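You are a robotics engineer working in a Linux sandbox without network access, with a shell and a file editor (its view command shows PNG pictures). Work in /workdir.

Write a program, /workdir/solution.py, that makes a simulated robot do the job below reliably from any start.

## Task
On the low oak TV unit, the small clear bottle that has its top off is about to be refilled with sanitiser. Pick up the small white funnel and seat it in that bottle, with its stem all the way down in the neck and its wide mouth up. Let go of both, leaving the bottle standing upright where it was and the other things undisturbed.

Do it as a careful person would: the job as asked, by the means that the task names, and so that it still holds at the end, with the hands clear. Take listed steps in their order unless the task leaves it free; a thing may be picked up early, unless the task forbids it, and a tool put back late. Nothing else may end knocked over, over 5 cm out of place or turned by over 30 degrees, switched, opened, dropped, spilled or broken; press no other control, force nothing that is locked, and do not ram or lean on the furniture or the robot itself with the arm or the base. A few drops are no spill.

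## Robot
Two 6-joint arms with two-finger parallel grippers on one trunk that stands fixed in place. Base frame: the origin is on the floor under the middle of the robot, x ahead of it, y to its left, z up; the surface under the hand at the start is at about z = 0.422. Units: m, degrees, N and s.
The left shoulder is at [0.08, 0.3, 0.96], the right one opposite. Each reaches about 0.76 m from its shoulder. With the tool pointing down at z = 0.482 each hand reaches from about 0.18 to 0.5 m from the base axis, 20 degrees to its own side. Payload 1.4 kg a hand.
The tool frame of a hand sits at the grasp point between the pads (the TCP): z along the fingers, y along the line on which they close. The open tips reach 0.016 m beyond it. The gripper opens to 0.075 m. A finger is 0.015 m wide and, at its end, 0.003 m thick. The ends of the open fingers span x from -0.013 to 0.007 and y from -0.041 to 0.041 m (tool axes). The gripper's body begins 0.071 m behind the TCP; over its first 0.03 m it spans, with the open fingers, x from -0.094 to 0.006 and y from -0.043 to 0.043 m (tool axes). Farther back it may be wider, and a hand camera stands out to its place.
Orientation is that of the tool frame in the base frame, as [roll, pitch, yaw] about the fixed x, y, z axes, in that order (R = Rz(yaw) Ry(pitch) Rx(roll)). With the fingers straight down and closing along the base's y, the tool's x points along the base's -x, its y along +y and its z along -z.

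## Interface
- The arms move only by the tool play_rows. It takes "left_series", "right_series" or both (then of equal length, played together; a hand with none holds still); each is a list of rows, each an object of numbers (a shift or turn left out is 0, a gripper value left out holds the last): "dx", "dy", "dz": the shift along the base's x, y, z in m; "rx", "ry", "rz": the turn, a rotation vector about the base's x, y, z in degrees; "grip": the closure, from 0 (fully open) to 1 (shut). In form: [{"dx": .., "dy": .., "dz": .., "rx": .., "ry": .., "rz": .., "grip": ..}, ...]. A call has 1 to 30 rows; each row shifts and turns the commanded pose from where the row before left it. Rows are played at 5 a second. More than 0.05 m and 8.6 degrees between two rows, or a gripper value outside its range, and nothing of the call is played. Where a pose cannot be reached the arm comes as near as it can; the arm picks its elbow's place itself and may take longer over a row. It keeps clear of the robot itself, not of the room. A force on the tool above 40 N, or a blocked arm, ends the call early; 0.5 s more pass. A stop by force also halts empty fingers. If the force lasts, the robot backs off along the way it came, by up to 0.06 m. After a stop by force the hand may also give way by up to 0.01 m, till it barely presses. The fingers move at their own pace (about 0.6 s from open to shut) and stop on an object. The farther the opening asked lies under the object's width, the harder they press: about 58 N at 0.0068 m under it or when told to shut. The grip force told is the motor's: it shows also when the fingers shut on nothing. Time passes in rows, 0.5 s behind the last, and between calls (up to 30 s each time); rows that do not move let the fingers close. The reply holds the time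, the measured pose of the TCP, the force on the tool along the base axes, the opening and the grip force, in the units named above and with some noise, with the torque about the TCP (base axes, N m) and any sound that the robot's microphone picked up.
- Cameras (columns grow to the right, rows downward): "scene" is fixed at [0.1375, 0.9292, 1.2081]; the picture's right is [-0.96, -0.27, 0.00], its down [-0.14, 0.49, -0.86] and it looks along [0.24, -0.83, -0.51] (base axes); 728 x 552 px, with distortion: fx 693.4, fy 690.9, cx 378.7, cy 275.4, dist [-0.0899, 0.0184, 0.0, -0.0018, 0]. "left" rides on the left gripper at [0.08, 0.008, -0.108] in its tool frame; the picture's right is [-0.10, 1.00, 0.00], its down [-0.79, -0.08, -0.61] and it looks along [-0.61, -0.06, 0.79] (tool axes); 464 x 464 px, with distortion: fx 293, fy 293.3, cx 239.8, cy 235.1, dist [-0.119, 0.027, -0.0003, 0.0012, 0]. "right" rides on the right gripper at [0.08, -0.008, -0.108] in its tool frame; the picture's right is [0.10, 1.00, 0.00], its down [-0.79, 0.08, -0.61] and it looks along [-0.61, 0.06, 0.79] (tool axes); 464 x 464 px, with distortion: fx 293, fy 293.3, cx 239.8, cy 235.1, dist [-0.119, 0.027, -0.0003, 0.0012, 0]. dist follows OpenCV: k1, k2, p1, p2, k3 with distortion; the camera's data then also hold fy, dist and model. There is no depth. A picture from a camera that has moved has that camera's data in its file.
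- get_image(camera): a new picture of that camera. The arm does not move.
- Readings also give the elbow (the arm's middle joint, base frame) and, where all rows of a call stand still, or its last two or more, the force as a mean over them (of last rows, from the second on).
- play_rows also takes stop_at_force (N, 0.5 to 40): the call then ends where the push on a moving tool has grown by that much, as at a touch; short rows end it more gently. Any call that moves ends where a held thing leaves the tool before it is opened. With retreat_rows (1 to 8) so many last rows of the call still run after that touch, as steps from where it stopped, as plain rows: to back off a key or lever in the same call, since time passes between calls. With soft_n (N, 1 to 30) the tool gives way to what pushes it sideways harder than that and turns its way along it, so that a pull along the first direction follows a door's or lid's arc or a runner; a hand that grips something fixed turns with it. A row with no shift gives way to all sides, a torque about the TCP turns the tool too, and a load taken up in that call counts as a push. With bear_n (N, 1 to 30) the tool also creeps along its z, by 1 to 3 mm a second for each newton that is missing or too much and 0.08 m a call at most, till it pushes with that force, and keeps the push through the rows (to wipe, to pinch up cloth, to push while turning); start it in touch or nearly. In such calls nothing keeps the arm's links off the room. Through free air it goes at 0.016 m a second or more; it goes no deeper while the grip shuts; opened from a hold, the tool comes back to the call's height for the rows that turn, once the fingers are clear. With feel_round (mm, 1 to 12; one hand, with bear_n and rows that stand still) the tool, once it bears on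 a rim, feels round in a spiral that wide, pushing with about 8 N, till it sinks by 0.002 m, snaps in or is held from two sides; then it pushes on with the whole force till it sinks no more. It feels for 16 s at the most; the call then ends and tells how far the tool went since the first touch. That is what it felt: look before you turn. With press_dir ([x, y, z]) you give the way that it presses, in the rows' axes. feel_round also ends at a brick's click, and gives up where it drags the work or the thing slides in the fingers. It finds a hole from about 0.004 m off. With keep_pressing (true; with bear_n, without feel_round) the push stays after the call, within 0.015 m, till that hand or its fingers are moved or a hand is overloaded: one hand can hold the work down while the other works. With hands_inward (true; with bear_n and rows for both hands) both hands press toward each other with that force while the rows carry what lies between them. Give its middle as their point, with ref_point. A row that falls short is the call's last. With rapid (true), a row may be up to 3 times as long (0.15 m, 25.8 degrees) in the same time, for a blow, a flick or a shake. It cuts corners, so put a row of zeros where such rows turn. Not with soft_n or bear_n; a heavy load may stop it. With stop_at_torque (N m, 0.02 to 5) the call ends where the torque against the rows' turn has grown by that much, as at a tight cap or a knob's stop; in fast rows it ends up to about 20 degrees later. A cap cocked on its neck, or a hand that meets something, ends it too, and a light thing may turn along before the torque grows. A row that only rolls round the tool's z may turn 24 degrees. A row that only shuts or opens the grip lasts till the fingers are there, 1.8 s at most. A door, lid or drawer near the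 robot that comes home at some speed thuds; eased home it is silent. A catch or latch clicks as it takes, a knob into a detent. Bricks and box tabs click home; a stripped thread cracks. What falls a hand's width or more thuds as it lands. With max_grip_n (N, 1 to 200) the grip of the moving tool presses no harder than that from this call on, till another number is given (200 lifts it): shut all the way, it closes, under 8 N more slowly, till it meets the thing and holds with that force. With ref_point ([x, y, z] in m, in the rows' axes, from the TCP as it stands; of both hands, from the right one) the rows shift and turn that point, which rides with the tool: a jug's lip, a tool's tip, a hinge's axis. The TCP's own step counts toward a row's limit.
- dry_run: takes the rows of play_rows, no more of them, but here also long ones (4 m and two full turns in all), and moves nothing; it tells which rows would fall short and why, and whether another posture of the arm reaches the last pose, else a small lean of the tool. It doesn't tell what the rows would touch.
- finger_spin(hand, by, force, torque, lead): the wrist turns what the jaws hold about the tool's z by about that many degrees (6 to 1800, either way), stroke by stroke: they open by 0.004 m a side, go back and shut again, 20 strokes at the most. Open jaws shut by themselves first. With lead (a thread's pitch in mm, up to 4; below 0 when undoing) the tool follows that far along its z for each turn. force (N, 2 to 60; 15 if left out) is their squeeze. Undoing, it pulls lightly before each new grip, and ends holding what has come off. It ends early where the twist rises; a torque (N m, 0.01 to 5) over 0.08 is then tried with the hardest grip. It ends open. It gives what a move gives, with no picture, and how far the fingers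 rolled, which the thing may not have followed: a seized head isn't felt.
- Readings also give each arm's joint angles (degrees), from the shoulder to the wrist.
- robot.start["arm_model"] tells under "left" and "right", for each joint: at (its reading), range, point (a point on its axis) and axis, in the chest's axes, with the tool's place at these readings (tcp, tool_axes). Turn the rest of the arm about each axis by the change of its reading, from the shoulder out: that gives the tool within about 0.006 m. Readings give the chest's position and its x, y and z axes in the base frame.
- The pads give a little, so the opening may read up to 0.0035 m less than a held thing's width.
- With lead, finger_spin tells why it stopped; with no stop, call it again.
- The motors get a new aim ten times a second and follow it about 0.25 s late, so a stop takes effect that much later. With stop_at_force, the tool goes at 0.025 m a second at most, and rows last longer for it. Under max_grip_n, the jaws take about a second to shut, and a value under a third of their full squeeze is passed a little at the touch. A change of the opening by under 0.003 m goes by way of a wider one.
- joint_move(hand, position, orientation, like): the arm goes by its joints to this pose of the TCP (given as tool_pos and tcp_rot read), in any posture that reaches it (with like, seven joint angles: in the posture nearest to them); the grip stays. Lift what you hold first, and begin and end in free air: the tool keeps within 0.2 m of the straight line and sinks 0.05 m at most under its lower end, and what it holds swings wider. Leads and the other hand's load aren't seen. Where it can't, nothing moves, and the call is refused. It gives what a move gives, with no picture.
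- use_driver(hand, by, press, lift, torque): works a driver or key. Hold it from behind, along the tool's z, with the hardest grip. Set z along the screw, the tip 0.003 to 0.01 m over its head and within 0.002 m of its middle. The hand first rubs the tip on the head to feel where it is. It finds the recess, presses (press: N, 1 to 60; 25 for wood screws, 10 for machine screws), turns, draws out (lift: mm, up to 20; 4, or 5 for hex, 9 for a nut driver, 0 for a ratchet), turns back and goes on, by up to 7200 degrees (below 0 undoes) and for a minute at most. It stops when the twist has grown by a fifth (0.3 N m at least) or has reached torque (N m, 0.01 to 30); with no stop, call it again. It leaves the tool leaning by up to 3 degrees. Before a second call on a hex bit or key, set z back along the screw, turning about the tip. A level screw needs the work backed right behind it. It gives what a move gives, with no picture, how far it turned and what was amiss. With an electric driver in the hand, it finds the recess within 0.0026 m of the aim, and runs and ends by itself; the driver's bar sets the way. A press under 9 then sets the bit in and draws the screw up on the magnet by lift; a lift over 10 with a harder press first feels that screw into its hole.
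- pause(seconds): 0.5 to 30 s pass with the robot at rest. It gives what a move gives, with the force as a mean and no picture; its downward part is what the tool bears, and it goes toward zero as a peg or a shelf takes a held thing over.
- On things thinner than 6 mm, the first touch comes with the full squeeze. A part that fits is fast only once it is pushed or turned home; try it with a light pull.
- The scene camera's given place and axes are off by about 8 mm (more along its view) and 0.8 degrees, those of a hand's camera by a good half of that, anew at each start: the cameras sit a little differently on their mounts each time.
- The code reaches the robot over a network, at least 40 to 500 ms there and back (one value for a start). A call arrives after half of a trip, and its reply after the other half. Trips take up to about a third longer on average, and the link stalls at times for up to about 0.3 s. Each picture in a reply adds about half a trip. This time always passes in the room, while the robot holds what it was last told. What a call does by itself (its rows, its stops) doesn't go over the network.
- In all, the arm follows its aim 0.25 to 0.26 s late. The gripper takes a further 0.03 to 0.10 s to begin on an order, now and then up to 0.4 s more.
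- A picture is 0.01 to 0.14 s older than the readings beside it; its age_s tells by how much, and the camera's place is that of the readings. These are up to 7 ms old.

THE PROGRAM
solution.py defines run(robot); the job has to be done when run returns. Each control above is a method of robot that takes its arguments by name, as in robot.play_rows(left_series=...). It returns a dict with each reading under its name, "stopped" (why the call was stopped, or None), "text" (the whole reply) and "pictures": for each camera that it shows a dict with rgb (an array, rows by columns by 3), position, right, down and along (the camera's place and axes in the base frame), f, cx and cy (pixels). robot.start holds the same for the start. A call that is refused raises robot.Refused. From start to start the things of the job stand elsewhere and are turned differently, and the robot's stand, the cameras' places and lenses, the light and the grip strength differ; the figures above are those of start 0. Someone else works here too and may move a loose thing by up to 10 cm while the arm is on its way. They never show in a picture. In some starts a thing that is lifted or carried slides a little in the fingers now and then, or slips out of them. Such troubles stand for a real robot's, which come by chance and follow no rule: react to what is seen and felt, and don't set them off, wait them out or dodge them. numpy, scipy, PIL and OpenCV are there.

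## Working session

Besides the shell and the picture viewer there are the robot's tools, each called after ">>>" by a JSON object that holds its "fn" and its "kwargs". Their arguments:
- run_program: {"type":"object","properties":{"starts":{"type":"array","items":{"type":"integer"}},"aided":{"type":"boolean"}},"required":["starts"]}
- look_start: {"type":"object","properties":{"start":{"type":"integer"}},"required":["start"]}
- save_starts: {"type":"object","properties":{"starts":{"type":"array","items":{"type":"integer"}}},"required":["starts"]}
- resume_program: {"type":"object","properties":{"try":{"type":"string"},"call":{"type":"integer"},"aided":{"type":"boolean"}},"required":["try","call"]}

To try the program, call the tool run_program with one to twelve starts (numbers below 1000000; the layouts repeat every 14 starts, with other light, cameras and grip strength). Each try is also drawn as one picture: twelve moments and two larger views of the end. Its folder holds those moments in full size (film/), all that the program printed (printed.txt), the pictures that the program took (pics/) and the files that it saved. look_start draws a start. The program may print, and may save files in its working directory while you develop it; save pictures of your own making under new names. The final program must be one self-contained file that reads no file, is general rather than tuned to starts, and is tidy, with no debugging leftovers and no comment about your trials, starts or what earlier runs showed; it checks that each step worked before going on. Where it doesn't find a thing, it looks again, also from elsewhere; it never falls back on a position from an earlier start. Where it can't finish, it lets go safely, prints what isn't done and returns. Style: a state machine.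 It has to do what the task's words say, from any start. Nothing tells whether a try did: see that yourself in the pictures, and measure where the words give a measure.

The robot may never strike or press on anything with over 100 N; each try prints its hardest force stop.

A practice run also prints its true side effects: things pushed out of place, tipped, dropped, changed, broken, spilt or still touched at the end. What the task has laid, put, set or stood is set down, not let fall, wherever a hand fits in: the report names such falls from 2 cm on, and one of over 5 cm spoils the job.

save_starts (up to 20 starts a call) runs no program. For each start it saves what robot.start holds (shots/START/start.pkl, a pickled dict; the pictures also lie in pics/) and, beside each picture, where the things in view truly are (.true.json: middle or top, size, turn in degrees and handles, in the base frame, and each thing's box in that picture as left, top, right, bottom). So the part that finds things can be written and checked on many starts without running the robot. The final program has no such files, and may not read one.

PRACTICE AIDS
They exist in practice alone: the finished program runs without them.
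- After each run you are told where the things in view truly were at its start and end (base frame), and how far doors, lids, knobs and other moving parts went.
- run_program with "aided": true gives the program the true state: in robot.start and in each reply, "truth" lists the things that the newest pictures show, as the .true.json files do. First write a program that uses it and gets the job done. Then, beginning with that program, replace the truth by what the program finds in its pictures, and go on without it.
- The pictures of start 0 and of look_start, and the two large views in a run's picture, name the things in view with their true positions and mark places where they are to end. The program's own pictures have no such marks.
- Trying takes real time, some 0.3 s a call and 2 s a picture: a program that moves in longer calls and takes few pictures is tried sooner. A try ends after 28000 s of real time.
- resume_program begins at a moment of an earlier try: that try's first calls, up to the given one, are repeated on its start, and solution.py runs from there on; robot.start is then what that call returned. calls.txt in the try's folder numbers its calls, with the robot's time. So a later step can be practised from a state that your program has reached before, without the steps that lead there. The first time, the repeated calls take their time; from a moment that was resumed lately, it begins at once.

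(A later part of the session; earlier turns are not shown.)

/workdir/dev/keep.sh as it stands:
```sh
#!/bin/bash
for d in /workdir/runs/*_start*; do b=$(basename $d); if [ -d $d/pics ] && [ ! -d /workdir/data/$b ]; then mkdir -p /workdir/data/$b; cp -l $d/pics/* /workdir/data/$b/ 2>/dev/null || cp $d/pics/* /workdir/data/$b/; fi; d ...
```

>>> {"fn": "run_program", "kwargs": {"starts": [160,161,162,163,164,165,166,167,168,169,170,171], "aided": false}}

```text
start 160: the program ran to its end; ended at 145 s after 63 calls; force stops 0; side effects: none; picture: runs/062_start160/film.png
truly, at the start (base frame, m): small funnel middle [0.473, 0.064, 0.445], turned 59.0 degrees; small white-topped spray bottle middle [0.414, -0.107, 0.467], turned -81.0 degrees; large black pump head middle [0.373, -0.193, 0.654], slid to -0.0 (shut 0.0, open 0.014); large black pump top middle [0.37, -0.199, 0.531], turned 165.0 degrees; large black-topped pump bottle middle [0.37, -0.199, 0.52], turned 165.0 degrees; small pink pump middle [0.529, -0.04, 0.533], slid to -0.0 (shut 0.0, open 0.006); pink pump top middle [0.525, -0.037, 0.474], turned -41.0 degrees; small pink-topped lotion bottle middle [0.525, -0.037, 0.467], turned -41.0 degrees; pink spray button middle [0.587, 0.022, 0.533], slid to -0.0 (shut 0.0, open 0.005); clear spray cover middle [0.587, 0.022, 0.529], turned -35.0 degrees; pink spray top middle [0.587, 0.022, 0.475], turned -35.0 degrees; small pink-topped spray bottle middle [0.587, 0.022, 0.467], turned -35.0 degrees
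truly, at the end (base frame, m): small funnel middle [0.414, -0.107, 0.515], turned -4.0 degrees; small white-topped spray bottle middle [0.414, -0.107, 0.467], turned -81.0 degrees; large black pump head middle [0.373, -0.193, 0.654], slid to -0.0 (shut 0.0, open 0.014); large black pump top middle [0.37, -0.199, 0.531], turned 165.0 degrees; large black-topped pump bottle middle [0.37, -0.199, 0.52], turned 165.0 degrees; small pink pump middle [0.529, -0.04, 0.533], slid to -0.0 (shut 0.0, open 0.006)
truly, parts that move: large black pump head slides from 0 (shut) to 14 (open) mm: -0 at the start, -0 to -0 on the way, -0 at the end; small pink pump slides from 0 (shut) to 6 (open) mm: -0 at the start, -0 to -0 on the way, -0 at the end; pink spray button slides from 0 (shut) to 5 (open) mm: -0 at the start, -0 to -0 on the way, -0 at the end; white spray button slides from 0 (shut) to 5 (open) mm: -0 at the start, -0 to -0 on the way, -0 at the end
Done: the funnel is seated in the bottle.

start 161: the program ran to its end; ended at 386 s after 146 calls; force stops 0; side effects: none; picture: runs/062_start161/film.png
truly, at the start (base frame, m): small funnel middle [0.602, 0.188, 0.445], turned -130.0 degrees; small white-topped spray bottle middle [0.499, 0.015, 0.467], turned -10.0 degrees; large black pump head middle [0.409, -0.158, 0.654], slid to -0.0 (shut 0.0, open 0.014); large black pump top middle [0.405, -0.163, 0.531], turned 165.0 degrees; large black-topped pump bottle middle [0.405, -0.163, 0.52], turned 165.0 degrees; small pink pump middle [0.565, -0.005, 0.533], slid to -0.0 (shut 0.0, open 0.006); pink pump top middle [0.561, -0.001, 0.474], turned -41.0 degrees; small pink-topped lotion bottle middle [0.561, -0.001, 0.467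], turned -41.0 degrees; pink spray button middle [0.623, 0.057, 0.533], slid to -0.0 (shut 0.0, open 0.005); clear spray cover middle [0.623, 0.057, 0.529], turned -35.0 degrees; pink spray top middle [0.623, 0.057, 0.475], turned -35.0 degrees; small pink-topped spray bottle middle [0.623, 0.057, 0.467], turned -35.0 degrees
truly, at the end (base frame, m): small funnel middle [0.499, 0.015, 0.515], turned -87.0 degrees; small white-topped spray bottle middle [0.499, 0.015, 0.467], turned -10.0 degrees; large black pump head middle [0.409, -0.158, 0.654], slid to -0.0 (shut 0.0, open 0.014); large black pump top middle [0.405, -0.163, 0.531], turned 165.0 degrees; large black-topped pump bottle middle [0.405, -0.163, 0.52], turned 165.0 degrees
truly, parts that move: large black pump head slides from 0 (shut) to 14 (open) mm: -0 at the start, -0 to -0 on the way, -0 at the end; small pink pump slides from 0 (shut) to 6 (open) mm: -0 at the start, -0 to -0 on the way, -0 at the end; pink spray button slides from 0 (shut) to 5 (open) mm: -0 at the start, -0 to -0 on the way, -0 at the end; white spray button slides from 0 (shut) to 5 (open) mm: -0 at the start, -0 to -0 on the way, -0 at the end
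Done: the funnel is seated in the bottle.

start 162: the program ran to its end; ended at 154 s after 79 calls; force stops 0; side effects: none; picture: runs/062_start162/film.png
truly, at the start (base frame, m): small funnel middle [0.423, -0.023, 0.445], turned -144.0 degrees; small white-topped spray bottle middle [0.556, -0.091, 0.467], turned -59.0 degrees; large black pump head middle [0.373, -0.193, 0.654], slid to -0.0 (shut 0.0, open 0.014); large black pump top middle [0.37, -0.199, 0.531], turned 165.0 degrees; large black-topped pump bottle middle [0.37, -0.199, 0.52], turned 165.0 degrees; small pink pump middle [0.529, -0.04, 0.533], slid to -0.0 (shut 0.0, open 0.006); pink spray button middle [0.587, 0.022, 0.533], slid to -0.0 (shut 0.0, open 0.005); clear spray cover middle [0.587, 0.022, 0.529], turned -35.0 degrees; pink pump top middle [0.525, -0.037, 0.474], turned -41.0 degrees; pink spray top middle [0.587, 0.022, 0.475], turned -35.0 degrees; small pink-topped lotion bottle middle [0.525, -0.037, 0.467], turned -41.0 degrees; small pink-topped spray bottle middle [0.587, 0.022, 0.467], turned -35.0 degrees; white spray button middle [0.69, 0.056, 0.432], slid to -0.0 (shut 0.0, open 0.005); clear spray cover middle [0.693, 0.054, 0.432], turned -135.0 degrees
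truly, at the end (base frame, m): small funnel middle [0.557, -0.091, 0.515], turned -93.0 degrees; small white-topped spray bottle middle [0.557, -0.091, 0.467], turned -59.0 degrees; large black pump head middle [0.373, -0.193, 0.654], slid to -0.0 (shut 0.0, open 0.014); large black pump top middle [0.37, -0.199, 0.531], turned 165.0 degrees; large black-topped pump bottle middle [0.37, -0.199, 0.52], turned 165.0 degrees; small pink pump middle [0.529, -0.04, 0.533], slid to -0.0 (shut 0.0, open 0.006)
truly, parts that move: large black pump head slides from 0 (shut) to 14 (open) mm: -0 at the start, -0 to -0 on the way, -0 at the end; small pink pump slides from 0 (shut) to 6 (open) mm: -0 at the start, -0 to -0 on the way, -0 at the end; pink spray button slides from 0 (shut) to 5 (open) mm: -0 at the start, -0 to -0 on the way, -0 at the end; white spray button slides from 0 (shut) to 5 (open) mm: -0 at the start, -0 to -0 on the way, -0 at the end
Done: the funnel is seated in the bottle.

start 163: the program ran to its end; ended at 145 s after 65 calls; force stops 0; side effects: none; picture: runs/062_start163/film.png
truly, at the start (base frame, m): small funnel middle [0.56, 0.16, 0.445], turned -67.0 degrees; small white-topped spray bottle middle [0.477, 0.087, 0.467], turned 123.0 degrees; large black pump head middle [0.444, -0.123, 0.654], slid to -0.0 (shut 0.0, open 0.014); large black pump top middle [0.441, -0.128, 0.531], turned 165.0 degrees; large black-topped pump bottle middle [0.441, -0.128, 0.52], turned 165.0 degrees; small pink pump middle [0.6, 0.031, 0.533], slid to -0.0 (shut 0.0, open 0.006); pink pump top middle [0.596, 0.034, 0.474], turned -41.0 degrees; small pink-topped lotion bottle middle [0.596, 0.034, 0.467], turned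 -41.0 degrees; pink spray button middle [0.658, 0.092, 0.533], slid to -0.0 (shut 0.0, open 0.005); clear spray cover middle [0.658, 0.092, 0.529], turned -35.0 degrees; pink spray top middle [0.658, 0.092, 0.475], turned -35.0 degrees
truly, at the end (base frame, m): small funnel middle [0.477, 0.087, 0.515], turned -42.0 degrees; small white-topped spray bottle middle [0.477, 0.087, 0.467], turned 123.0 degrees; large black pump head middle [0.444, -0.123, 0.654], slid to -0.0 (shut 0.0, open 0.014); large black pump top middle [0.441, -0.128, 0.531], turned 165.0 degrees; large black-topped pump bottle middle [0.441, -0.128, 0.52], turned 165.0 degrees
truly, parts that move: large black pump head slides from 0 (shut) to 14 (open) mm: -0 at the start, -0 to -0 on the way, -0 at the end; small pink pump slides from 0 (shut) to 6 (open) mm: -0 at the start, -0 to -0 on the way, -0 at the end; pink spray button slides from 0 (shut) to 5 (open) mm: -0 at the start, -0 to -0 on the way, -0 at the end; white spray button slides from 0 (shut) to 5 (open) mm: -0 at the start, -0 to -0 on the way, -0 at the end
Done: the funnel is seated in the bottle.

start 164: the program ran to its end; ended at 143 s after 65 calls; force stops 0; side effects: none; picture: runs/062_start164/film.png
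truly, at the start (base frame, m): small funnel middle [0.545, 0.07, 0.445], turned 173.0 degrees; small white-topped spray bottle middle [0.452, -0.163, 0.467], turned 140.0 degrees; large black pump head middle [0.409, -0.229, 0.654], slid to -0.0 (shut 0.0, open 0.014); large black pump top middle [0.405, -0.234, 0.531], turned 165.0 degrees; large black-topped pump bottle middle [0.405, -0.234, 0.52], turned 165.0 degrees; small pink pump middle [0.565, -0.075, 0.533], slid to -0.0 (shut 0.0, open 0.006); pink spray button middle [0.623, -0.014, 0.533], slid to -0.0 (shut 0.0, open 0.005); clear spray cover middle [0.623, -0.014, 0.529], turned -35.0 degrees; pink pump top middle [0.561, -0.072, 0.474], turned -41.0 degrees; pink spray top middle [0.623, -0.014, 0.475], turned -35.0 degrees; small pink-topped lotion bottle middle [0.561, -0.072, 0.467], turned -41.0 degrees; small pink-topped spray bottle middle [0.623, -0.014, 0.467], turned -35.0 degrees
truly, at the end (base frame, m): small funnel middle [0.452, -0.163, 0.515], turned 148.0 degrees; small white-topped spray bottle middle [0.452, -0.163, 0.467], turned 140.0 degrees; large black pump head middle [0.409, -0.229, 0.654], slid to -0.0 (shut 0.0, open 0.014); large black pump top middle [0.405, -0.234, 0.531], turned 165.0 degrees; large black-topped pump bottle middle [0.405, -0.234, 0.52], turned 165.0 degrees
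truly, parts that move: large black pump head slides from 0 (shut) to 14 (open) mm: -0 at the start, -0 to -0 on the way, -0 at the end; small pink pump slides from 0 (shut) to 6 (open) mm: -0 at the start, -0 to -0 on the way, -0 at the end; pink spray button slides from 0 (shut) to 5 (open) mm: -0 at the start, -0 to -0 on the way, -0 at the end; white spray button slides from 0 (shut) to 5 (open) mm: -0 at the start, -0 to -0 on the way, -0 at the end
Done: the funnel is seated in the bottle.

start 165: the program ran to its end; ended at 436 s after 162 calls; force stops 0; side effects: none; picture: runs/062_start165/film.png
truly, at the start (base frame, m): small funnel middle [0.426, 0.028, 0.445], turned -70.0 degrees; small white-topped spray bottle middle [0.626, -0.129, 0.467], turned -176.0 degrees; large black pump head middle [0.409, -0.158, 0.654], slid to -0.0 (shut 0.0, open 0.014); large black pump top middle [0.405, -0.163, 0.531], turned 165.0 degrees; large black-topped pump bottle middle [0.405, -0.163, 0.52], turned 165.0 degrees; small pink pump middle [0.565, -0.005, 0.533], slid to -0.0 (shut 0.0, open 0.006); pink pump top middle [0.561, -0.001, 0.474], turned -41.0 degrees; pink spray button middle [0.623, 0.057, 0.533], slid to -0.0 (shut 0.0, open 0.005); clear spray cover middle [0.623, 0.057, 0.529], turned -35.0 degrees; pink spray top middle [0.623, 0.057, 0.475], turned -35.0 degrees; small pink-topped lotion bottle middle [0.561, -0.001, 0.467], turned -41.0 degrees; small pink-topped spray bottle middle [0.623, 0.057, 0.467], turned -35.0 degrees
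truly, at the end (base frame, m): small funnel middle [0.626, -0.129, 0.515], turned -6.0 degrees; small white-topped spray bottle middle [0.626, -0.129, 0.467], turned -176.0 degrees; large black pump head middle [0.409, -0.158, 0.654], slid to -0.0 (shut 0.0, open 0.014); large black pump top middle [0.405, -0.163, 0.531], turned 165.0 degrees; large black-topped pump bottle middle [0.405, -0.163, 0.52], turned 165.0 degrees
truly, parts that move: large black pump head slides from 0 (shut) to 14 (open) mm: -0 at the start, -0 to -0 on the way, -0 at the end; small pink pump slides from 0 (shut) to 6 (open) mm: -0 at the start, -0 to -0 on the way, -0 at the end; pink spray button slides from 0 (shut) to 5 (open) mm: -0 at the start, -0 to -0 on the way, -0 at the end; white spray button slides from 0 (shut) to 5 (open) mm: -0 at the start, -0 to -0 on the way, -0 at the end
Done: the funnel is seated in the bottle.

start 166: the program ran to its end; ended at 427 s after 142 calls; force stops 0; side effects: funnel tipped; funnel on the floor; picture: runs/062_start166/film.png
truly, at the start (base frame, m): small funnel middle [0.412, 0.025, 0.445], turned 106.0 degrees; small white-topped spray bottle middle [0.33, -0.032, 0.467], turned -47.0 degrees; large black pump head middle [0.373, -0.193, 0.654], slid to -0.0 (shut 0.0, open 0.014); large black pump top middle [0.37, -0.199, 0.531], turned 165.0 degrees; large black-topped pump bottle middle [0.37, -0.199, 0.52], turned 165.0 degrees; small pink pump middle [0.529, -0.04, 0.533], slid to -0.0 (shut 0.0, open 0.006); pink pump top middle [0.525, -0.037, 0.474], turned -41.0 degrees; pink spray button middle [0.587, 0.022, 0.533], slid to -0.0 (shut 0.0, open 0.005); clear spray cover middle [0.587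, 0.022, 0.529], turned -35.0 degrees; small pink-topped lotion bottle middle [0.525, -0.037, 0.467], turned -41.0 degrees; pink spray top middle [0.587, 0.022, 0.475], turned -35.0 degrees; small pink-topped spray bottle middle [0.587, 0.022, 0.467], turned -35.0 degrees; white spray button middle [0.69, 0.056, 0.432], slid to -0.0 (shut 0.0, open 0.005); clear spray cover middle [0.693, 0.054, 0.432], turned -135.0 degrees; white spray top middle [0.73, 0.015, 0.436], turned -135.0 degrees
truly, at the end (base frame, m): small funnel middle [0.39, 0.164, 0.013], turned -20.0 degrees; small white-topped spray bottle middle [0.33, -0.032, 0.467], turned -47.0 degrees; large black pump head middle [0.373, -0.193, 0.654], slid to -0.0 (shut 0.0, open 0.014); large black pump top middle [0.37, -0.199, 0.531], turned 165.0 degrees; large black-topped pump bottle middle [0.37, -0.199, 0.52], turned 165.0 degrees; small pink pump middle [0.529, -0.04, 0.533], slid to -0.0 (shut 0.0, open 0.006)
truly, parts that move: large black pump head slides from 0 (shut) to 14 (open) mm: -0 at the start, -0 to -0 on the way, -0 at the end; small pink pump slides from 0 (shut) to 6 (open) mm: -0 at the start, -0 to -0 on the way, -0 at the end; pink spray button slides from 0 (shut) to 5 (open) mm: -0 at the start, -0 to -0 on the way, -0 at the end; white spray button slides from 0 (shut) to 5 (open) mm: -0 at the start, -0 to -0 on the way, -0 at the end
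Not done: the funnel is not seated in the bottle, as no hand can take it there.

start 167: the program ran to its end; ended at 155 s after 65 calls; force stops 0; side effects: none; picture: runs/062_start167/film.png
truly, at the start (base frame, m): small funnel middle [0.504, 0.022, 0.445], turned 142.0 degrees; small white-topped spray bottle middle [0.639, -0.097, 0.467], turned -24.0 degrees; large black pump head middle [0.444, -0.193, 0.654], slid to -0.0 (shut 0.0, open 0.014); large black pump top middle [0.441, -0.199, 0.531], turned 165.0 degrees; large black-topped pump bottle middle [0.441, -0.199, 0.52], turned 165.0 degrees; small pink pump middle [0.6, -0.04, 0.533], slid to -0.0 (shut 0.0, open 0.006); pink pump top middle [0.596, -0.037, 0.474], turned -41.0 degrees; pink spray button middle [0.658, 0.022, 0.533], slid to -0.0 (shut 0.0, open 0.005); clear spray cover middle [0.658, 0.022, 0.529], turned -35.0 degrees; small pink-topped lotion bottle middle [0.596, -0.037, 0.467], turned -41.0 degrees; pink spray top middle [0.658, 0.022, 0.475], turned -35.0 degrees; small pink-topped spray bottle middle [0.658, 0.022, 0.467], turned -35.0 degrees
truly, at the end (base frame, m): small funnel middle [0.639, -0.097, 0.515], turned 117.0 degrees; small white-topped spray bottle middle [0.639, -0.097, 0.467], turned -25.0 degrees; large black pump head middle [0.444, -0.193, 0.654], slid to -0.0 (shut 0.0, open 0.014); large black pump top middle [0.441, -0.199, 0.531], turned 165.0 degrees; large black-topped pump bottle middle [0.441, -0.199, 0.52], turned 165.0 degrees
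truly, parts that move: large black pump head slides from 0 (shut) to 14 (open) mm: -0 at the start, -0 to -0 on the way, -0 at the end; small pink pump slides from 0 (shut) to 6 (open) mm: -0 at the start, -0 to -0 on the way, -0 at the end; pink spray button slides from 0 (shut) to 5 (open) mm: -0 at the start, -0 to -0 on the way, -0 at the end; white spray button slides from 0 (shut) to 5 (open) mm: -0 at the start, -0 to -0 on the way, -0 at the end
Done: the funnel is seated in the bottle.

start 168: the program ran to its end; ended at 138 s after 68 calls; force stops 0; side effects: none; picture: runs/062_start168/film.png
truly, at the start (base frame, m): small funnel middle [0.536, 0.137, 0.445], turned -7.0 degrees; small white-topped spray bottle middle [0.486, -0.017, 0.467], turned -60.0 degrees; large black pump head middle [0.409, -0.158, 0.654], slid to -0.0 (shut 0.0, open 0.014); large black pump top middle [0.405, -0.163, 0.531], turned 165.0 degrees; large black-topped pump bottle middle [0.405, -0.163, 0.52], turned 165.0 degrees; small pink pump middle [0.565, -0.005, 0.533], slid to -0.0 (shut 0.0, open 0.006); pink pump top middle [0.561, -0.001, 0.474], turned -41.0 degrees; small pink-topped lotion bottle middle [0.561, -0.001, 0.467], turned -41.0 degrees; pink spray button middle [0.623, 0.057, 0.533], slid to -0.0 (shut 0.0, open 0.005); clear spray cover middle [0.623, 0.057, 0.529], turned -35.0 degrees; pink spray top middle [0.623, 0.057, 0.475], turned -35.0 degrees; small pink-topped spray bottle middle [0.623, 0.057, 0.467], turned -35.0 degrees
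truly, at the end (base frame, m): small funnel middle [0.486, -0.017, 0.515], turned 1.0 degrees; small white-topped spray bottle middle [0.486, -0.017, 0.467], turned -60.0 degrees; large black pump head middle [0.409, -0.158, 0.654], slid to -0.0 (shut 0.0, open 0.014); large black pump top middle [0.405, -0.163, 0.531], turned 165.0 degrees; large black-topped pump bottle middle [0.405, -0.163, 0.52], turned 165.0 degrees
truly, parts that move: large black pump head slides from 0 (shut) to 14 (open) mm: -0 at the start, -0 to -0 on the way, -0 at the end; small pink pump slides from 0 (shut) to 6 (open) mm: -0 at the start, -0 to -0 on the way, -0 at the end; pink spray button slides from 0 (shut) to 5 (open) mm: -0 at the start, -0 to -0 on the way, -0 at the end; white spray button slides from 0 (shut) to 5 (open) mm: -0 at the start, -0 to -0 on the way, -0 at the end
Done: the funnel is seated in the bottle.

start 169: the program ran to its end; ended at 139 s after 71 calls; force stops 0; side effects: none; picture: runs/062_start169/film.png
truly, at the start (base frame, m): small funnel middle [0.474, 0.052, 0.445], turned 33.0 degrees; small white-topped spray bottle middle [0.354, -0.067, 0.467], turned 18.0 degrees; large black pump head middle [0.409, -0.158, 0.654], slid to -0.0 (shut 0.0, open 0.014); large black pump top middle [0.405, -0.163, 0.531], turned 165.0 degrees; large black-topped pump bottle middle [0.405, -0.163, 0.52], turned 165.0 degrees; small pink pump middle [0.565, -0.005, 0.533], slid to -0.0 (shut 0.0, open 0.006); pink pump top middle [0.561, -0.001, 0.474], turned -41.0 degrees; pink spray button middle [0.623, 0.057, 0.533], slid to -0.0 (shut 0.0, open 0.005); clear spray cover middle [0.623, 0.057, 0.529], turned -35.0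 degrees; pink spray top middle [0.623, 0.057, 0.475], turned -35.0 degrees; small pink-topped lotion bottle middle [0.561, -0.001, 0.467], turned -41.0 degrees; small pink-topped spray bottle middle [0.623, 0.057, 0.467], turned -35.0 degrees
truly, at the end (base frame, m): small funnel middle [0.354, -0.067, 0.515], turned 12.0 degrees; small white-topped spray bottle middle [0.354, -0.067, 0.467], turned 17.0 degrees; large black pump head middle [0.409, -0.158, 0.654], slid to -0.0 (shut 0.0, open 0.014); large black pump top middle [0.405, -0.163, 0.531], turned 165.0 degrees; large black-topped pump bottle middle [0.405, -0.163, 0.52], turned 165.0 degrees
truly, parts that move: large black pump head slides from 0 (shut) to 14 (open) mm: -0 at the start, -0 to -0 on the way, -0 at the end; small pink pump slides from 0 (shut) to 6 (open) mm: -0 at the start, -0 to -0 on the way, -0 at the end; pink spray button slides from 0 (shut) to 5 (open) mm: -0 at the start, -0 to -0 on the way, -0 at the end; white spray button slides from 0 (shut) to 5 (open) mm: -0 at the start, -0 to -0 on the way, -0 at the end
Done: the funnel is seated in the bottle.

start 170: the program ran to its end; ended at 276 s after 123 calls; force stops 0; side effects: none; picture: runs/062_start170/film.png
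truly, at the start (base frame, m): small funnel middle [0.53, 0.112, 0.445], turned 147.0 degrees; small white-topped spray bottle middle [0.621, -0.085, 0.467], turned 98.0 degrees; large black pump head middle [0.409, -0.158, 0.654], slid to -0.0 (shut 0.0, open 0.014); large black pump top middle [0.405, -0.163, 0.531], turned 165.0 degrees; large black-topped pump bottle middle [0.405, -0.163, 0.52], turned 165.0 degrees; small pink pump middle [0.565, -0.005, 0.533], slid to -0.0 (shut 0.0, open 0.006); pink pump top middle [0.561, -0.001, 0.474], turned -41.0 degrees; pink spray button middle [0.623, 0.057, 0.533], slid to -0.0 (shut 0.0, open 0.005); clear spray cover middle [0.623, 0.057, 0.529], turned -35.0 degrees; small pink-topped lotion bottle middle [0.561, -0.001, 0.467], turned -41.0 degrees; pink spray top middle [0.623, 0.057, 0.475], turned -35.0 degrees; small pink-topped spray bottle middle [0.623, 0.057, 0.467], turned -35.0 degrees
truly, at the end (base frame, m): small funnel middle [0.621, -0.085, 0.515], turned 151.0 degrees; small white-topped spray bottle middle [0.621, -0.085, 0.467], turned 98.0 degrees; large black pump head middle [0.409, -0.158, 0.654], slid to -0.0 (shut 0.0, open 0.014); large black pump top middle [0.405, -0.163, 0.531], turned 165.0 degrees; large black-topped pump bottle middle [0.405, -0.163, 0.52], turned 165.0 degrees
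truly, parts that move: large black pump head slides from 0 (shut) to 14 (open) mm: -0 at the start, -0 to -0 on the way, -0 at the end; small pink pump slides from 0 (shut) to 6 (open) mm: -0 at the start, -0 to -0 on the way, -0 at the end; pink spray button slides from 0 (shut) to 5 (open) mm: -0 at the start, -0 to -0 on the way, -0 at the end; white spray button slides from 0 (shut) to 5 (open) mm: -0 at the start, -0 to -0 on the way, -0 at the end
Done: the funnel is seated in the bottle.

start 171: the program ran to its end; ended at 154 s after 72 calls; force stops 0; side effects: none; picture: runs/062_start171/film.png
truly, at the start (base frame, m): small funnel middle [0.511, -0.025, 0.445], turned -47.0 degrees; small white-topped spray bottle middle [0.435, 0.063, 0.467], turned -90.0 degrees; large black pump head middle [0.409, -0.158, 0.654], slid to -0.0 (shut 0.0, open 0.014); large black pump top middle [0.405, -0.163, 0.531], turned 165.0 degrees; large black-topped pump bottle middle [0.405, -0.163, 0.52], turned 165.0 degrees; small pink pump middle [0.565, -0.005, 0.533], slid to -0.0 (shut 0.0, open 0.006); pink pump top middle [0.561, -0.001, 0.474], turned -41.0 degrees; pink spray button middle [0.623, 0.057, 0.533], slid to -0.0 (shut 0.0, open 0.005); clear spray cover middle [0.623, 0.057, 0.529], turned -35.0 degrees; pink spray top middle [0.623, 0.057, 0.475], turned -35.0 degrees; small pink-topped lotion bottle middle [0.561, -0.001, 0.467], turned -41.0 degrees; small pink-topped spray bottle middle [0.623, 0.057, 0.467], turned -35.0 degrees
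truly, at the end (base frame, m): small funnel middle [0.435, 0.063, 0.515], turned 12.0 degrees; small white-topped spray bottle middle [0.435, 0.063, 0.467], turned -90.0 degrees; large black pump head middle [0.409, -0.158, 0.654], slid to -0.0 (shut 0.0, open 0.014); large black pump top middle [0.405, -0.163, 0.531], turned 165.0 degrees; large black-topped pump bottle middle [0.405, -0.163, 0.52], turned 165.0 degrees
truly, parts that move: large black pump head slides from 0 (shut) to 14 (open) mm: -0 at the start, -0 to -0 on the way, -0 at the end; small pink pump slides from 0 (shut) to 6 (open) mm: -0 at the start, -0 to -0 on the way, -0 at the end; pink spray button slides from 0 (shut) to 5 (open) mm: -0 at the start, -0 to -0 on the way, -0 at the end; white spray button slides from 0 (shut) to 5 (open) mm: -0 at the start, -0 to -0 on the way, -0 at the end
Done: the funnel is seated in the bottle.
```

```bash
cd /workdir; bash dev/keep.sh 2>&1 | tail -3; ls runs/062_start166 runs/062_start166/film; ls runs/062_start166/pics | wc -l; cat runs/062_start166/printed.txt; cut -c1-170 runs/062_start166/calls.txt | head -160
```

```text
runs/062_start166:
calls.txt
film
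film.png
pics
printed.txt
solution.py

runs/062_start166/film:
00_0s.png
01_19s.png
02_61s.png
03_84s.png
04_101s.png
05_122s.png
06_166s.png
07_200s.png
08_247s.png
09_315s.png
10_382s.png
11_427s.png
116
Not done: the funnel is not seated in the bottle, as no hand can take it there.
1 0.8 s joint_move
2 4.0 s play_rows
3 4.1 s get_image
4 5.2 s joint_move
5 8.4 s play_rows
6 8.5 s get_image
7 12.1 s play_rows
8 12.1 s get_image
9 15.8 s play_rows
10 18.8 s play_rows
11 18.9 s get_image
12 22.4 s play_rows
13 22.5 s get_image
14 56.0 s play_rows
15 56.1 s get_image
16 58.6 s play_rows
17 61.3 s play_rows
18 62.5 s play_rows
19 62.6 s get_image
20 64.7 s play_rows
21 64.8 s get_image
22 66.9 s play_rows
23 67.0 s get_image
24 68.9 s play_rows
25 69.0 s get_image
26 71.5 s play_rows
27 72.7 s play_rows
28 74.1 s play_rows
29 75.9 s play_rows
30 77.5 s play_rows
31 79.2 s play_rows
32 79.3 s get_image
33 84.5 s play_rows
34 84.5 s get_image
35 87.6 s play_rows
36 87.7 s get_image
37 89.5 s play_rows
38 89.6 s get_image
39 91.7 s play_rows
40 91.7 s get_image
41 93.2 s play_rows
42 93.3 s get_image
43 94.7 s play_rows
44 94.8 s get_image
45 96.5 s play_rows
46 96.6 s get_image
47 98.0 s play_rows
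48 98.1 s get_image
49 99.6 s play_rows
50 99.7 s get_image
51 101.1 s play_rows
52 101.2 s get_image
53 102.8 s play_rows
54 102.9 s get_image
55 104.9 s play_rows
56 106.9 s play_rows
57 110.2 s play_rows
58 111.7 s play_rows
59 113.9 s play_rows
60 115.7 s play_rows
61 117.3 s play_rows
62 118.1 s joint_move
63 122.5 s play_rows
64 122.5 s get_image
65 124.0 s play_rows
66 124.1 s get_image
67 127.8 s play_rows
68 127.9 s get_image
69 131.5 s play_rows
70 134.5 s play_rows
71 134.6 s get_image
72 138.0 s play_rows
73 138.1 s get_image
74 165.8 s play_rows
75 165.9 s get_image
76 167.5 s play_rows
77 167.6 s get_image
78 171.3 s play_rows
79 171.4 s get_image
80 175.1 s play_rows
81 178.1 s play_rows
82 178.2 s get_image
83 181.7 s play_rows
84 185.5 s play_rows
85 185.6 s get_image
86 189.9 s play_rows
87 194.7 s play_rows
88 194.8 s get_image
89 200.1 s play_rows
90 200.2 s get_image
91 231.4 s play_rows
92 231.5 s get_image
93 233.0 s play_rows
94 233.1 s get_image
95 236.6 s play_rows
96 236.7 s get_image
97 240.3 s play_rows
98 243.3 s play_rows
99 243.4 s get_image
100 246.8 s play_rows
101 250.6 s play_rows
102 250.7 s get_image
103 254.8 s play_rows
104 259.6 s play_rows
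105 259.7 s get_image
106 264.8 s play_rows
107 264.9 s get_image
108 296.1 s play_rows
109 296.2 s get_image
110 297.6 s play_rows
111 297.7 s get_image
112 301.2 s play_rows
113 301.3 s get_image
114 304.9 s play_rows
115 308.1 s play_rows
116 308.2 s get_image
117 311.6 s play_rows
118 315.4 s play_rows
119 315.5 s get_image
120 319.6 s play_rows
121 325.2 s play_rows
122 325.3 s get_image
123 331.4 s play_rows
124 331.5 s get_image
125 362.7 s play_rows
126 362.8 s get_image
127 364.3 s play_rows
128 364.4 s get_image
129 367.9 s play_rows
130 367.9 s get_image
131 371.6 s play_rows
132 374.6 s play_rows
133 374.7 s get_image
134 378.1 s play_rows
135 381.9 s play_rows
136 381.9 s get_image
137 386.1 s play_rows
138 390.9 s play_rows
139 390.9 s get_image
140 396.1 s play_rows
141 396.2 s get_image
142 427.4 s play_rows
```

View /workdir/runs/062_start166/film.png

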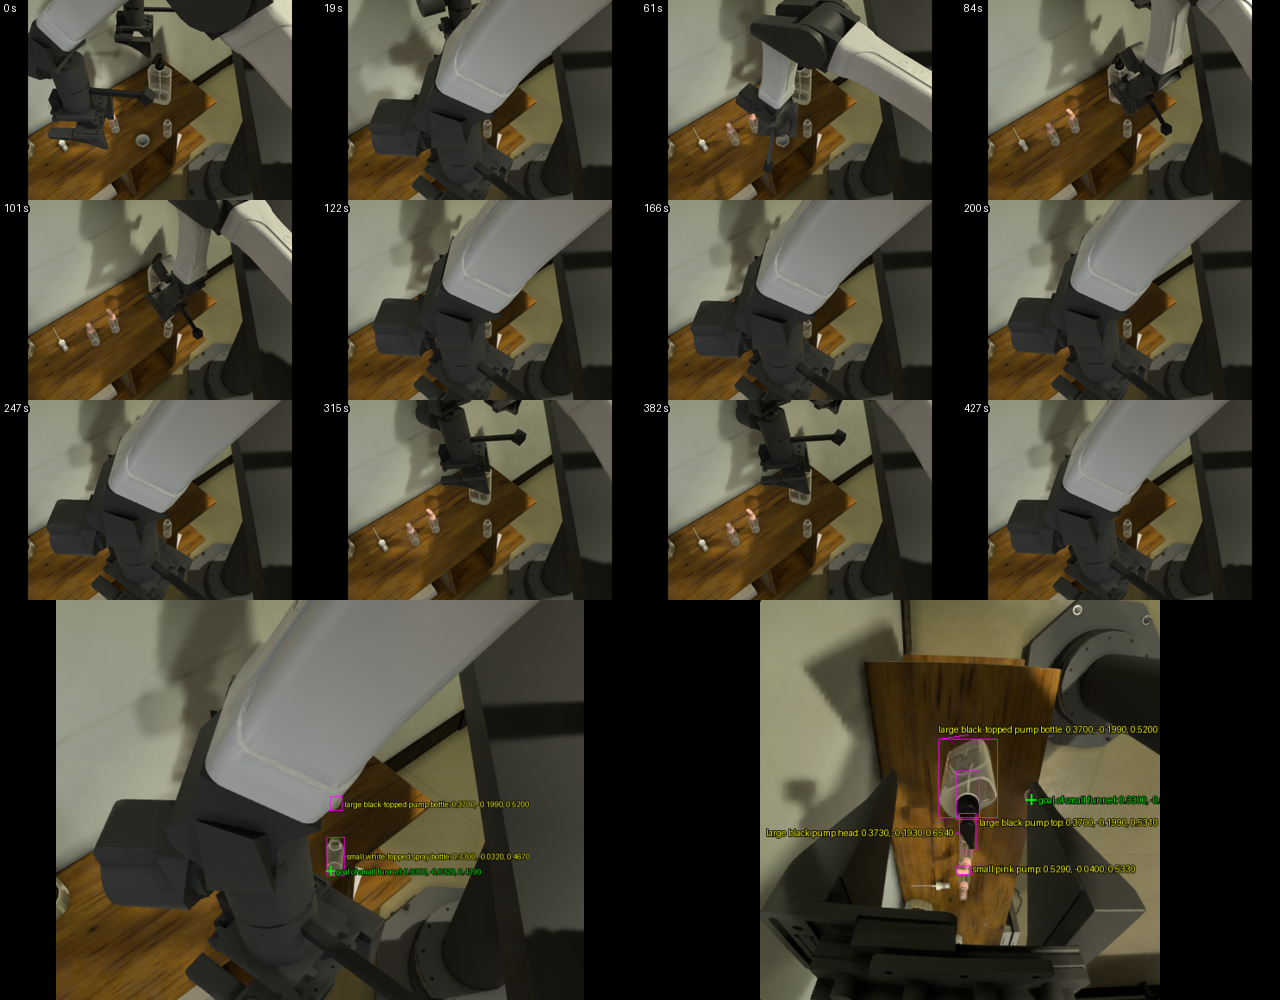

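```bash
cd /workdir; ls runs/062_start166/pics | grep png | tr '\n' ' '; ls dev dev/src* 2>/dev/null | head -150 | tr '\n' ' '
```

```text
000_left.png 000_right.png 000_scene.png 003_left.png 007_right.png 010_left.png 014_right.png 016_scene.png 019_left.png 024_left.png 026_left.png 029_left.png 031_left.png 040_left.png 043_left.png 045_left.png 048_left.png 050_left.png 052_left.png 055_left.png 057_left.png 059_left.png 061_left.png 064_left.png 066_left.png 079_left.png 081_right.png 083_left.png 087_right.png 089_scene.png 092_left.png 094_right.png 096_left.png 100_right.png 104_left.png 107_right.png 110_scene.png 113_left.png 115_right.png 117_left.png 120_right.png 124_left.png 127_right.png 130_scene.png 133_left.png 135_right.png 137_left.png 140_right.png 144_left.png 147_right.png 149_scene.png 152_left.png 154_right.png 156_left.png 159_right.png 163_left.png 166_right.png 168_scene.png dev: build.py calib.py common.py core.py ed.py ends.py ent.sh exp1.py exp2.py exp3.py exp4.py exp5.py exp6.py exp7.py exp8.py hook.py keep.sh kin.py lint.py mont.py moves.sh nochest.py old pics.py plot.py replay.py resume.py sum.sh t_body.py t_cap.py t_cap2.py t_cap3.py t_cap4.py t_cov.py t_cov2.py t_cov3.py t_cov4.py t_cov5.py t_cov6.py t_cov7.py t_edge.py t_exp2.py t_exp5.py t_far.py t_follow.py t_held.py t_hold.py t_lying.py t_lying2.py t_map.py t_miss.py t_miss2.py t_moves.py t_near.py t_occ.py t_opts.py t_pink.py t_plan.py t_plan2.py t_plans.py t_posts.py t_push.py t_rake.py t_raw.py t_reach.py t_rk.py t_room.py t_route.py t_scale.py t_seat.py t_seq.py t_show.py t_slips.py t_small.py t_stall.py t_te.py t_tilt.py t_tilt2.py t_tmp.py t_torque.py t_touch.py t_trunk.py t_trunk2.py t_trunk3.py t_trunk4.py t_trunk5.py t_tug.py t_vis.py t_why.py t_why2.py util.py v_room.py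 vis.py 
```

```bash
cd /workdir; grep -n "^def \|^class \|^    def " solution.py
```

```text
31:def unit(v):
35:def length(v):
39:def dot(a, b):
43:def turn(vector):
47:def turn_onto(a, b):
53:def degrees_between(a, b):
57:def bearing(angle):
61:def frame_along(axis):
68:def at_height(pos, z):
72:def lattice(*axes):
76:def along_lines(corners, count):
87:def sample(image, pixels):
98:class View:
101:    def __init__(self, picture):
128:    def project(self, points):
140:    def at(self, image, points):
143:    def shows(self, points):
146:    def pixel_size(self, point):
149:    def blank(self, points):
157:class Shape:
164:    def __init__(self, profile, rings=()):
169:    def covers(self, pose, eye, points, margin=0.0):
179:    def _contour(self, reach, rise, step):
198:    def _angles(radius, step):
202:    def edges(self, pose, eye, step):
234:def strengths(view, points, outward, kinds, offsets):
252:def peaks(strength, offsets, reach):
263:def robust_solve(jacobian, misses, weights, spread, prior, prior_sd):
274:def fit(view, shape, guess, shift_sd=0.02, tilt_sd=5.0, hidden_by=None, reaches=WIDE_SEARCH):
299:def match(view, shape, pose, shifts, on_wood=True, hidden_by=None):
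326:def lying(angle):
331:def scan(view, shape, stances, area=TABLE_AREA, least=0.55, on_wood=True):
358:def has_cap(view, bottle, hidden_by=None):
370:def scan_pump(view):
378:    def share(image, radius, heights):
392:def find_wall(views):
436:def both_fingers(points, gap):
441:class Stopped(Exception):
445:class Arm:
457:    def __init__(self, robot, name):
481:    def read(self, reply):
488:    def rot(self):
492:    def joints(self):
496:    def spare(self):
499:    def to_tool(self, pose):
502:    def from_tool(self, pose):
505:    def solve(self, pos, rot):
525:    def chain(self, joints):
540:    def trunk_gap(self, joints):
548:    def can_take(self, joints, spare, with_reserve=False):
555:    def levers(self, joints, point):
560:    def balls(self, joints, gap, held=None):
572:    def line(self, pos, rot, start=None):
580:    def play(self, rows, **options):
592:    def settle_aim(self):
602:    def follow(self, path, speed, creeping=False):
634:    def move(self, pos, rot, speed=0.04):
640:    def shift(self, by, point=np.zeros(3), speed=0.04):
652:    def creep(self, point, by, ways, drop=0.0):
660:    def trim(self, point, target, ways, tolerance):
668:    def bears_down(self):
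672:    def set_fingers(self, gap):
675:    def shut(self):
680:    def holds_something(self):
684:    def look(self):
701:    def level(self, view, seen, true=UP):
712:def finger_scores(view, gap):
735:def sightings(view):
742:def turned_with(view, pos, turns):
748:def alike(a, b):
752:def register(views):
774:class Room:
777:    def __init__(self, views, known_posts=()):
806:    def _group(seen):
819:    def shift(self, by):
825:    def clearance(self, centres, radii, spare_bottle=True):
855:def across_rim(slant, depth, cost):
860:def on_wall(slant, side, askew=0.0, bite=0.011):
873:def on_stem(slant):
888:def can_seat(hold):
893:def seated_in(bottle):
897:def on_table(funnel):
901:def way_out(rot):
906:def hindrances(room, cameras, target):
913:def tool_poses(room, arm, grips, target, spins=SPINS):
952:def best_pose(room, arm, grip, target):
960:def route(room, arm, pos, rot, held):
980:def from_edge(room, spots):
986:def free_of(room, spots):
993:def resting_places(room):
1005:def tipped(place):
1012:def distrust(arm, grip, failures):
1018:def plan_tug(room, arm, failures):
1029:def rake_poses(room, arm):
1047:def plan_rake(room, arm):
1064:def plan(room, arms, failures, first_arm=None, holding=None):
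1069:    def costs(target):
1086:    def first_leg(target, at_target):
1127:def lookout(arm, number):
1132:def track(view, shape, expected, rivals=(), hidden_by=None):
1137:    def fits_from(guess):
1149:def swung(funnel, pivot):
1156:def believed(pose, agree, last=None):
1162:def track_funnel(view, last):
1168:def track_bottle(view, top, hidden_by, last=None):
1174:def search(view, shape, expected, span, hidden_by=None):
1187:def find_funnel(view, expected):
1191:def find_bottle(view, expected, hidden_by):
1202:def level_by_bottles(arm, view):
1210:def settled(funnel):
1217:def is_seated(funnel, bottle):
1223:class Job:
1226:    def __init__(self, robot):
1245:    def run(self):
1261:    def travel(self, arm, pos, rot):
1268:    def stand_off(self, pos, rot):
1271:    def park(self, arm):
1274:    def placing(self, hold, target):
1279:    def bring(self, hold, target, offset):
1284:    def lift(self):
1292:    def back_off(self):
1298:    def let_go(self):
1306:    def see_held(self, view):
1317:    def see_neck(self, memory=0.0):
1330:    def note_funnel(self, view, funnel):
1337:    def sight(self):
1340:    def neck(self):
1344:    def depth(self):
1349:    def tilt(self):
1352:    def stem(self, rise=None):
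1356:    def from_stem(self, point, rise=None):
1360:    def stem_is_inside(self):
1363:    def met_rim(self, lowered_from):
1376:    def survey(self):
1393:    def choose(self):
1410:    def approach(self):
1427:    def reach(self):
1450:    def grip(self):
1476:    def tug(self):
1486:    def rake(self):
1504:    def carry(self):
1536:    def align(self):
1545:    def enter(self):
1579:    def insert(self):
1593:    def withdraw(self):
1604:    def set_down(self):
1614:    def put_back(self):
1624:    def check(self):
1638:    def rethink(self):
1643:    def recover(self):
1653:    def finish(self):
1657:    def give_up(self):
1663:def run(robot):
```

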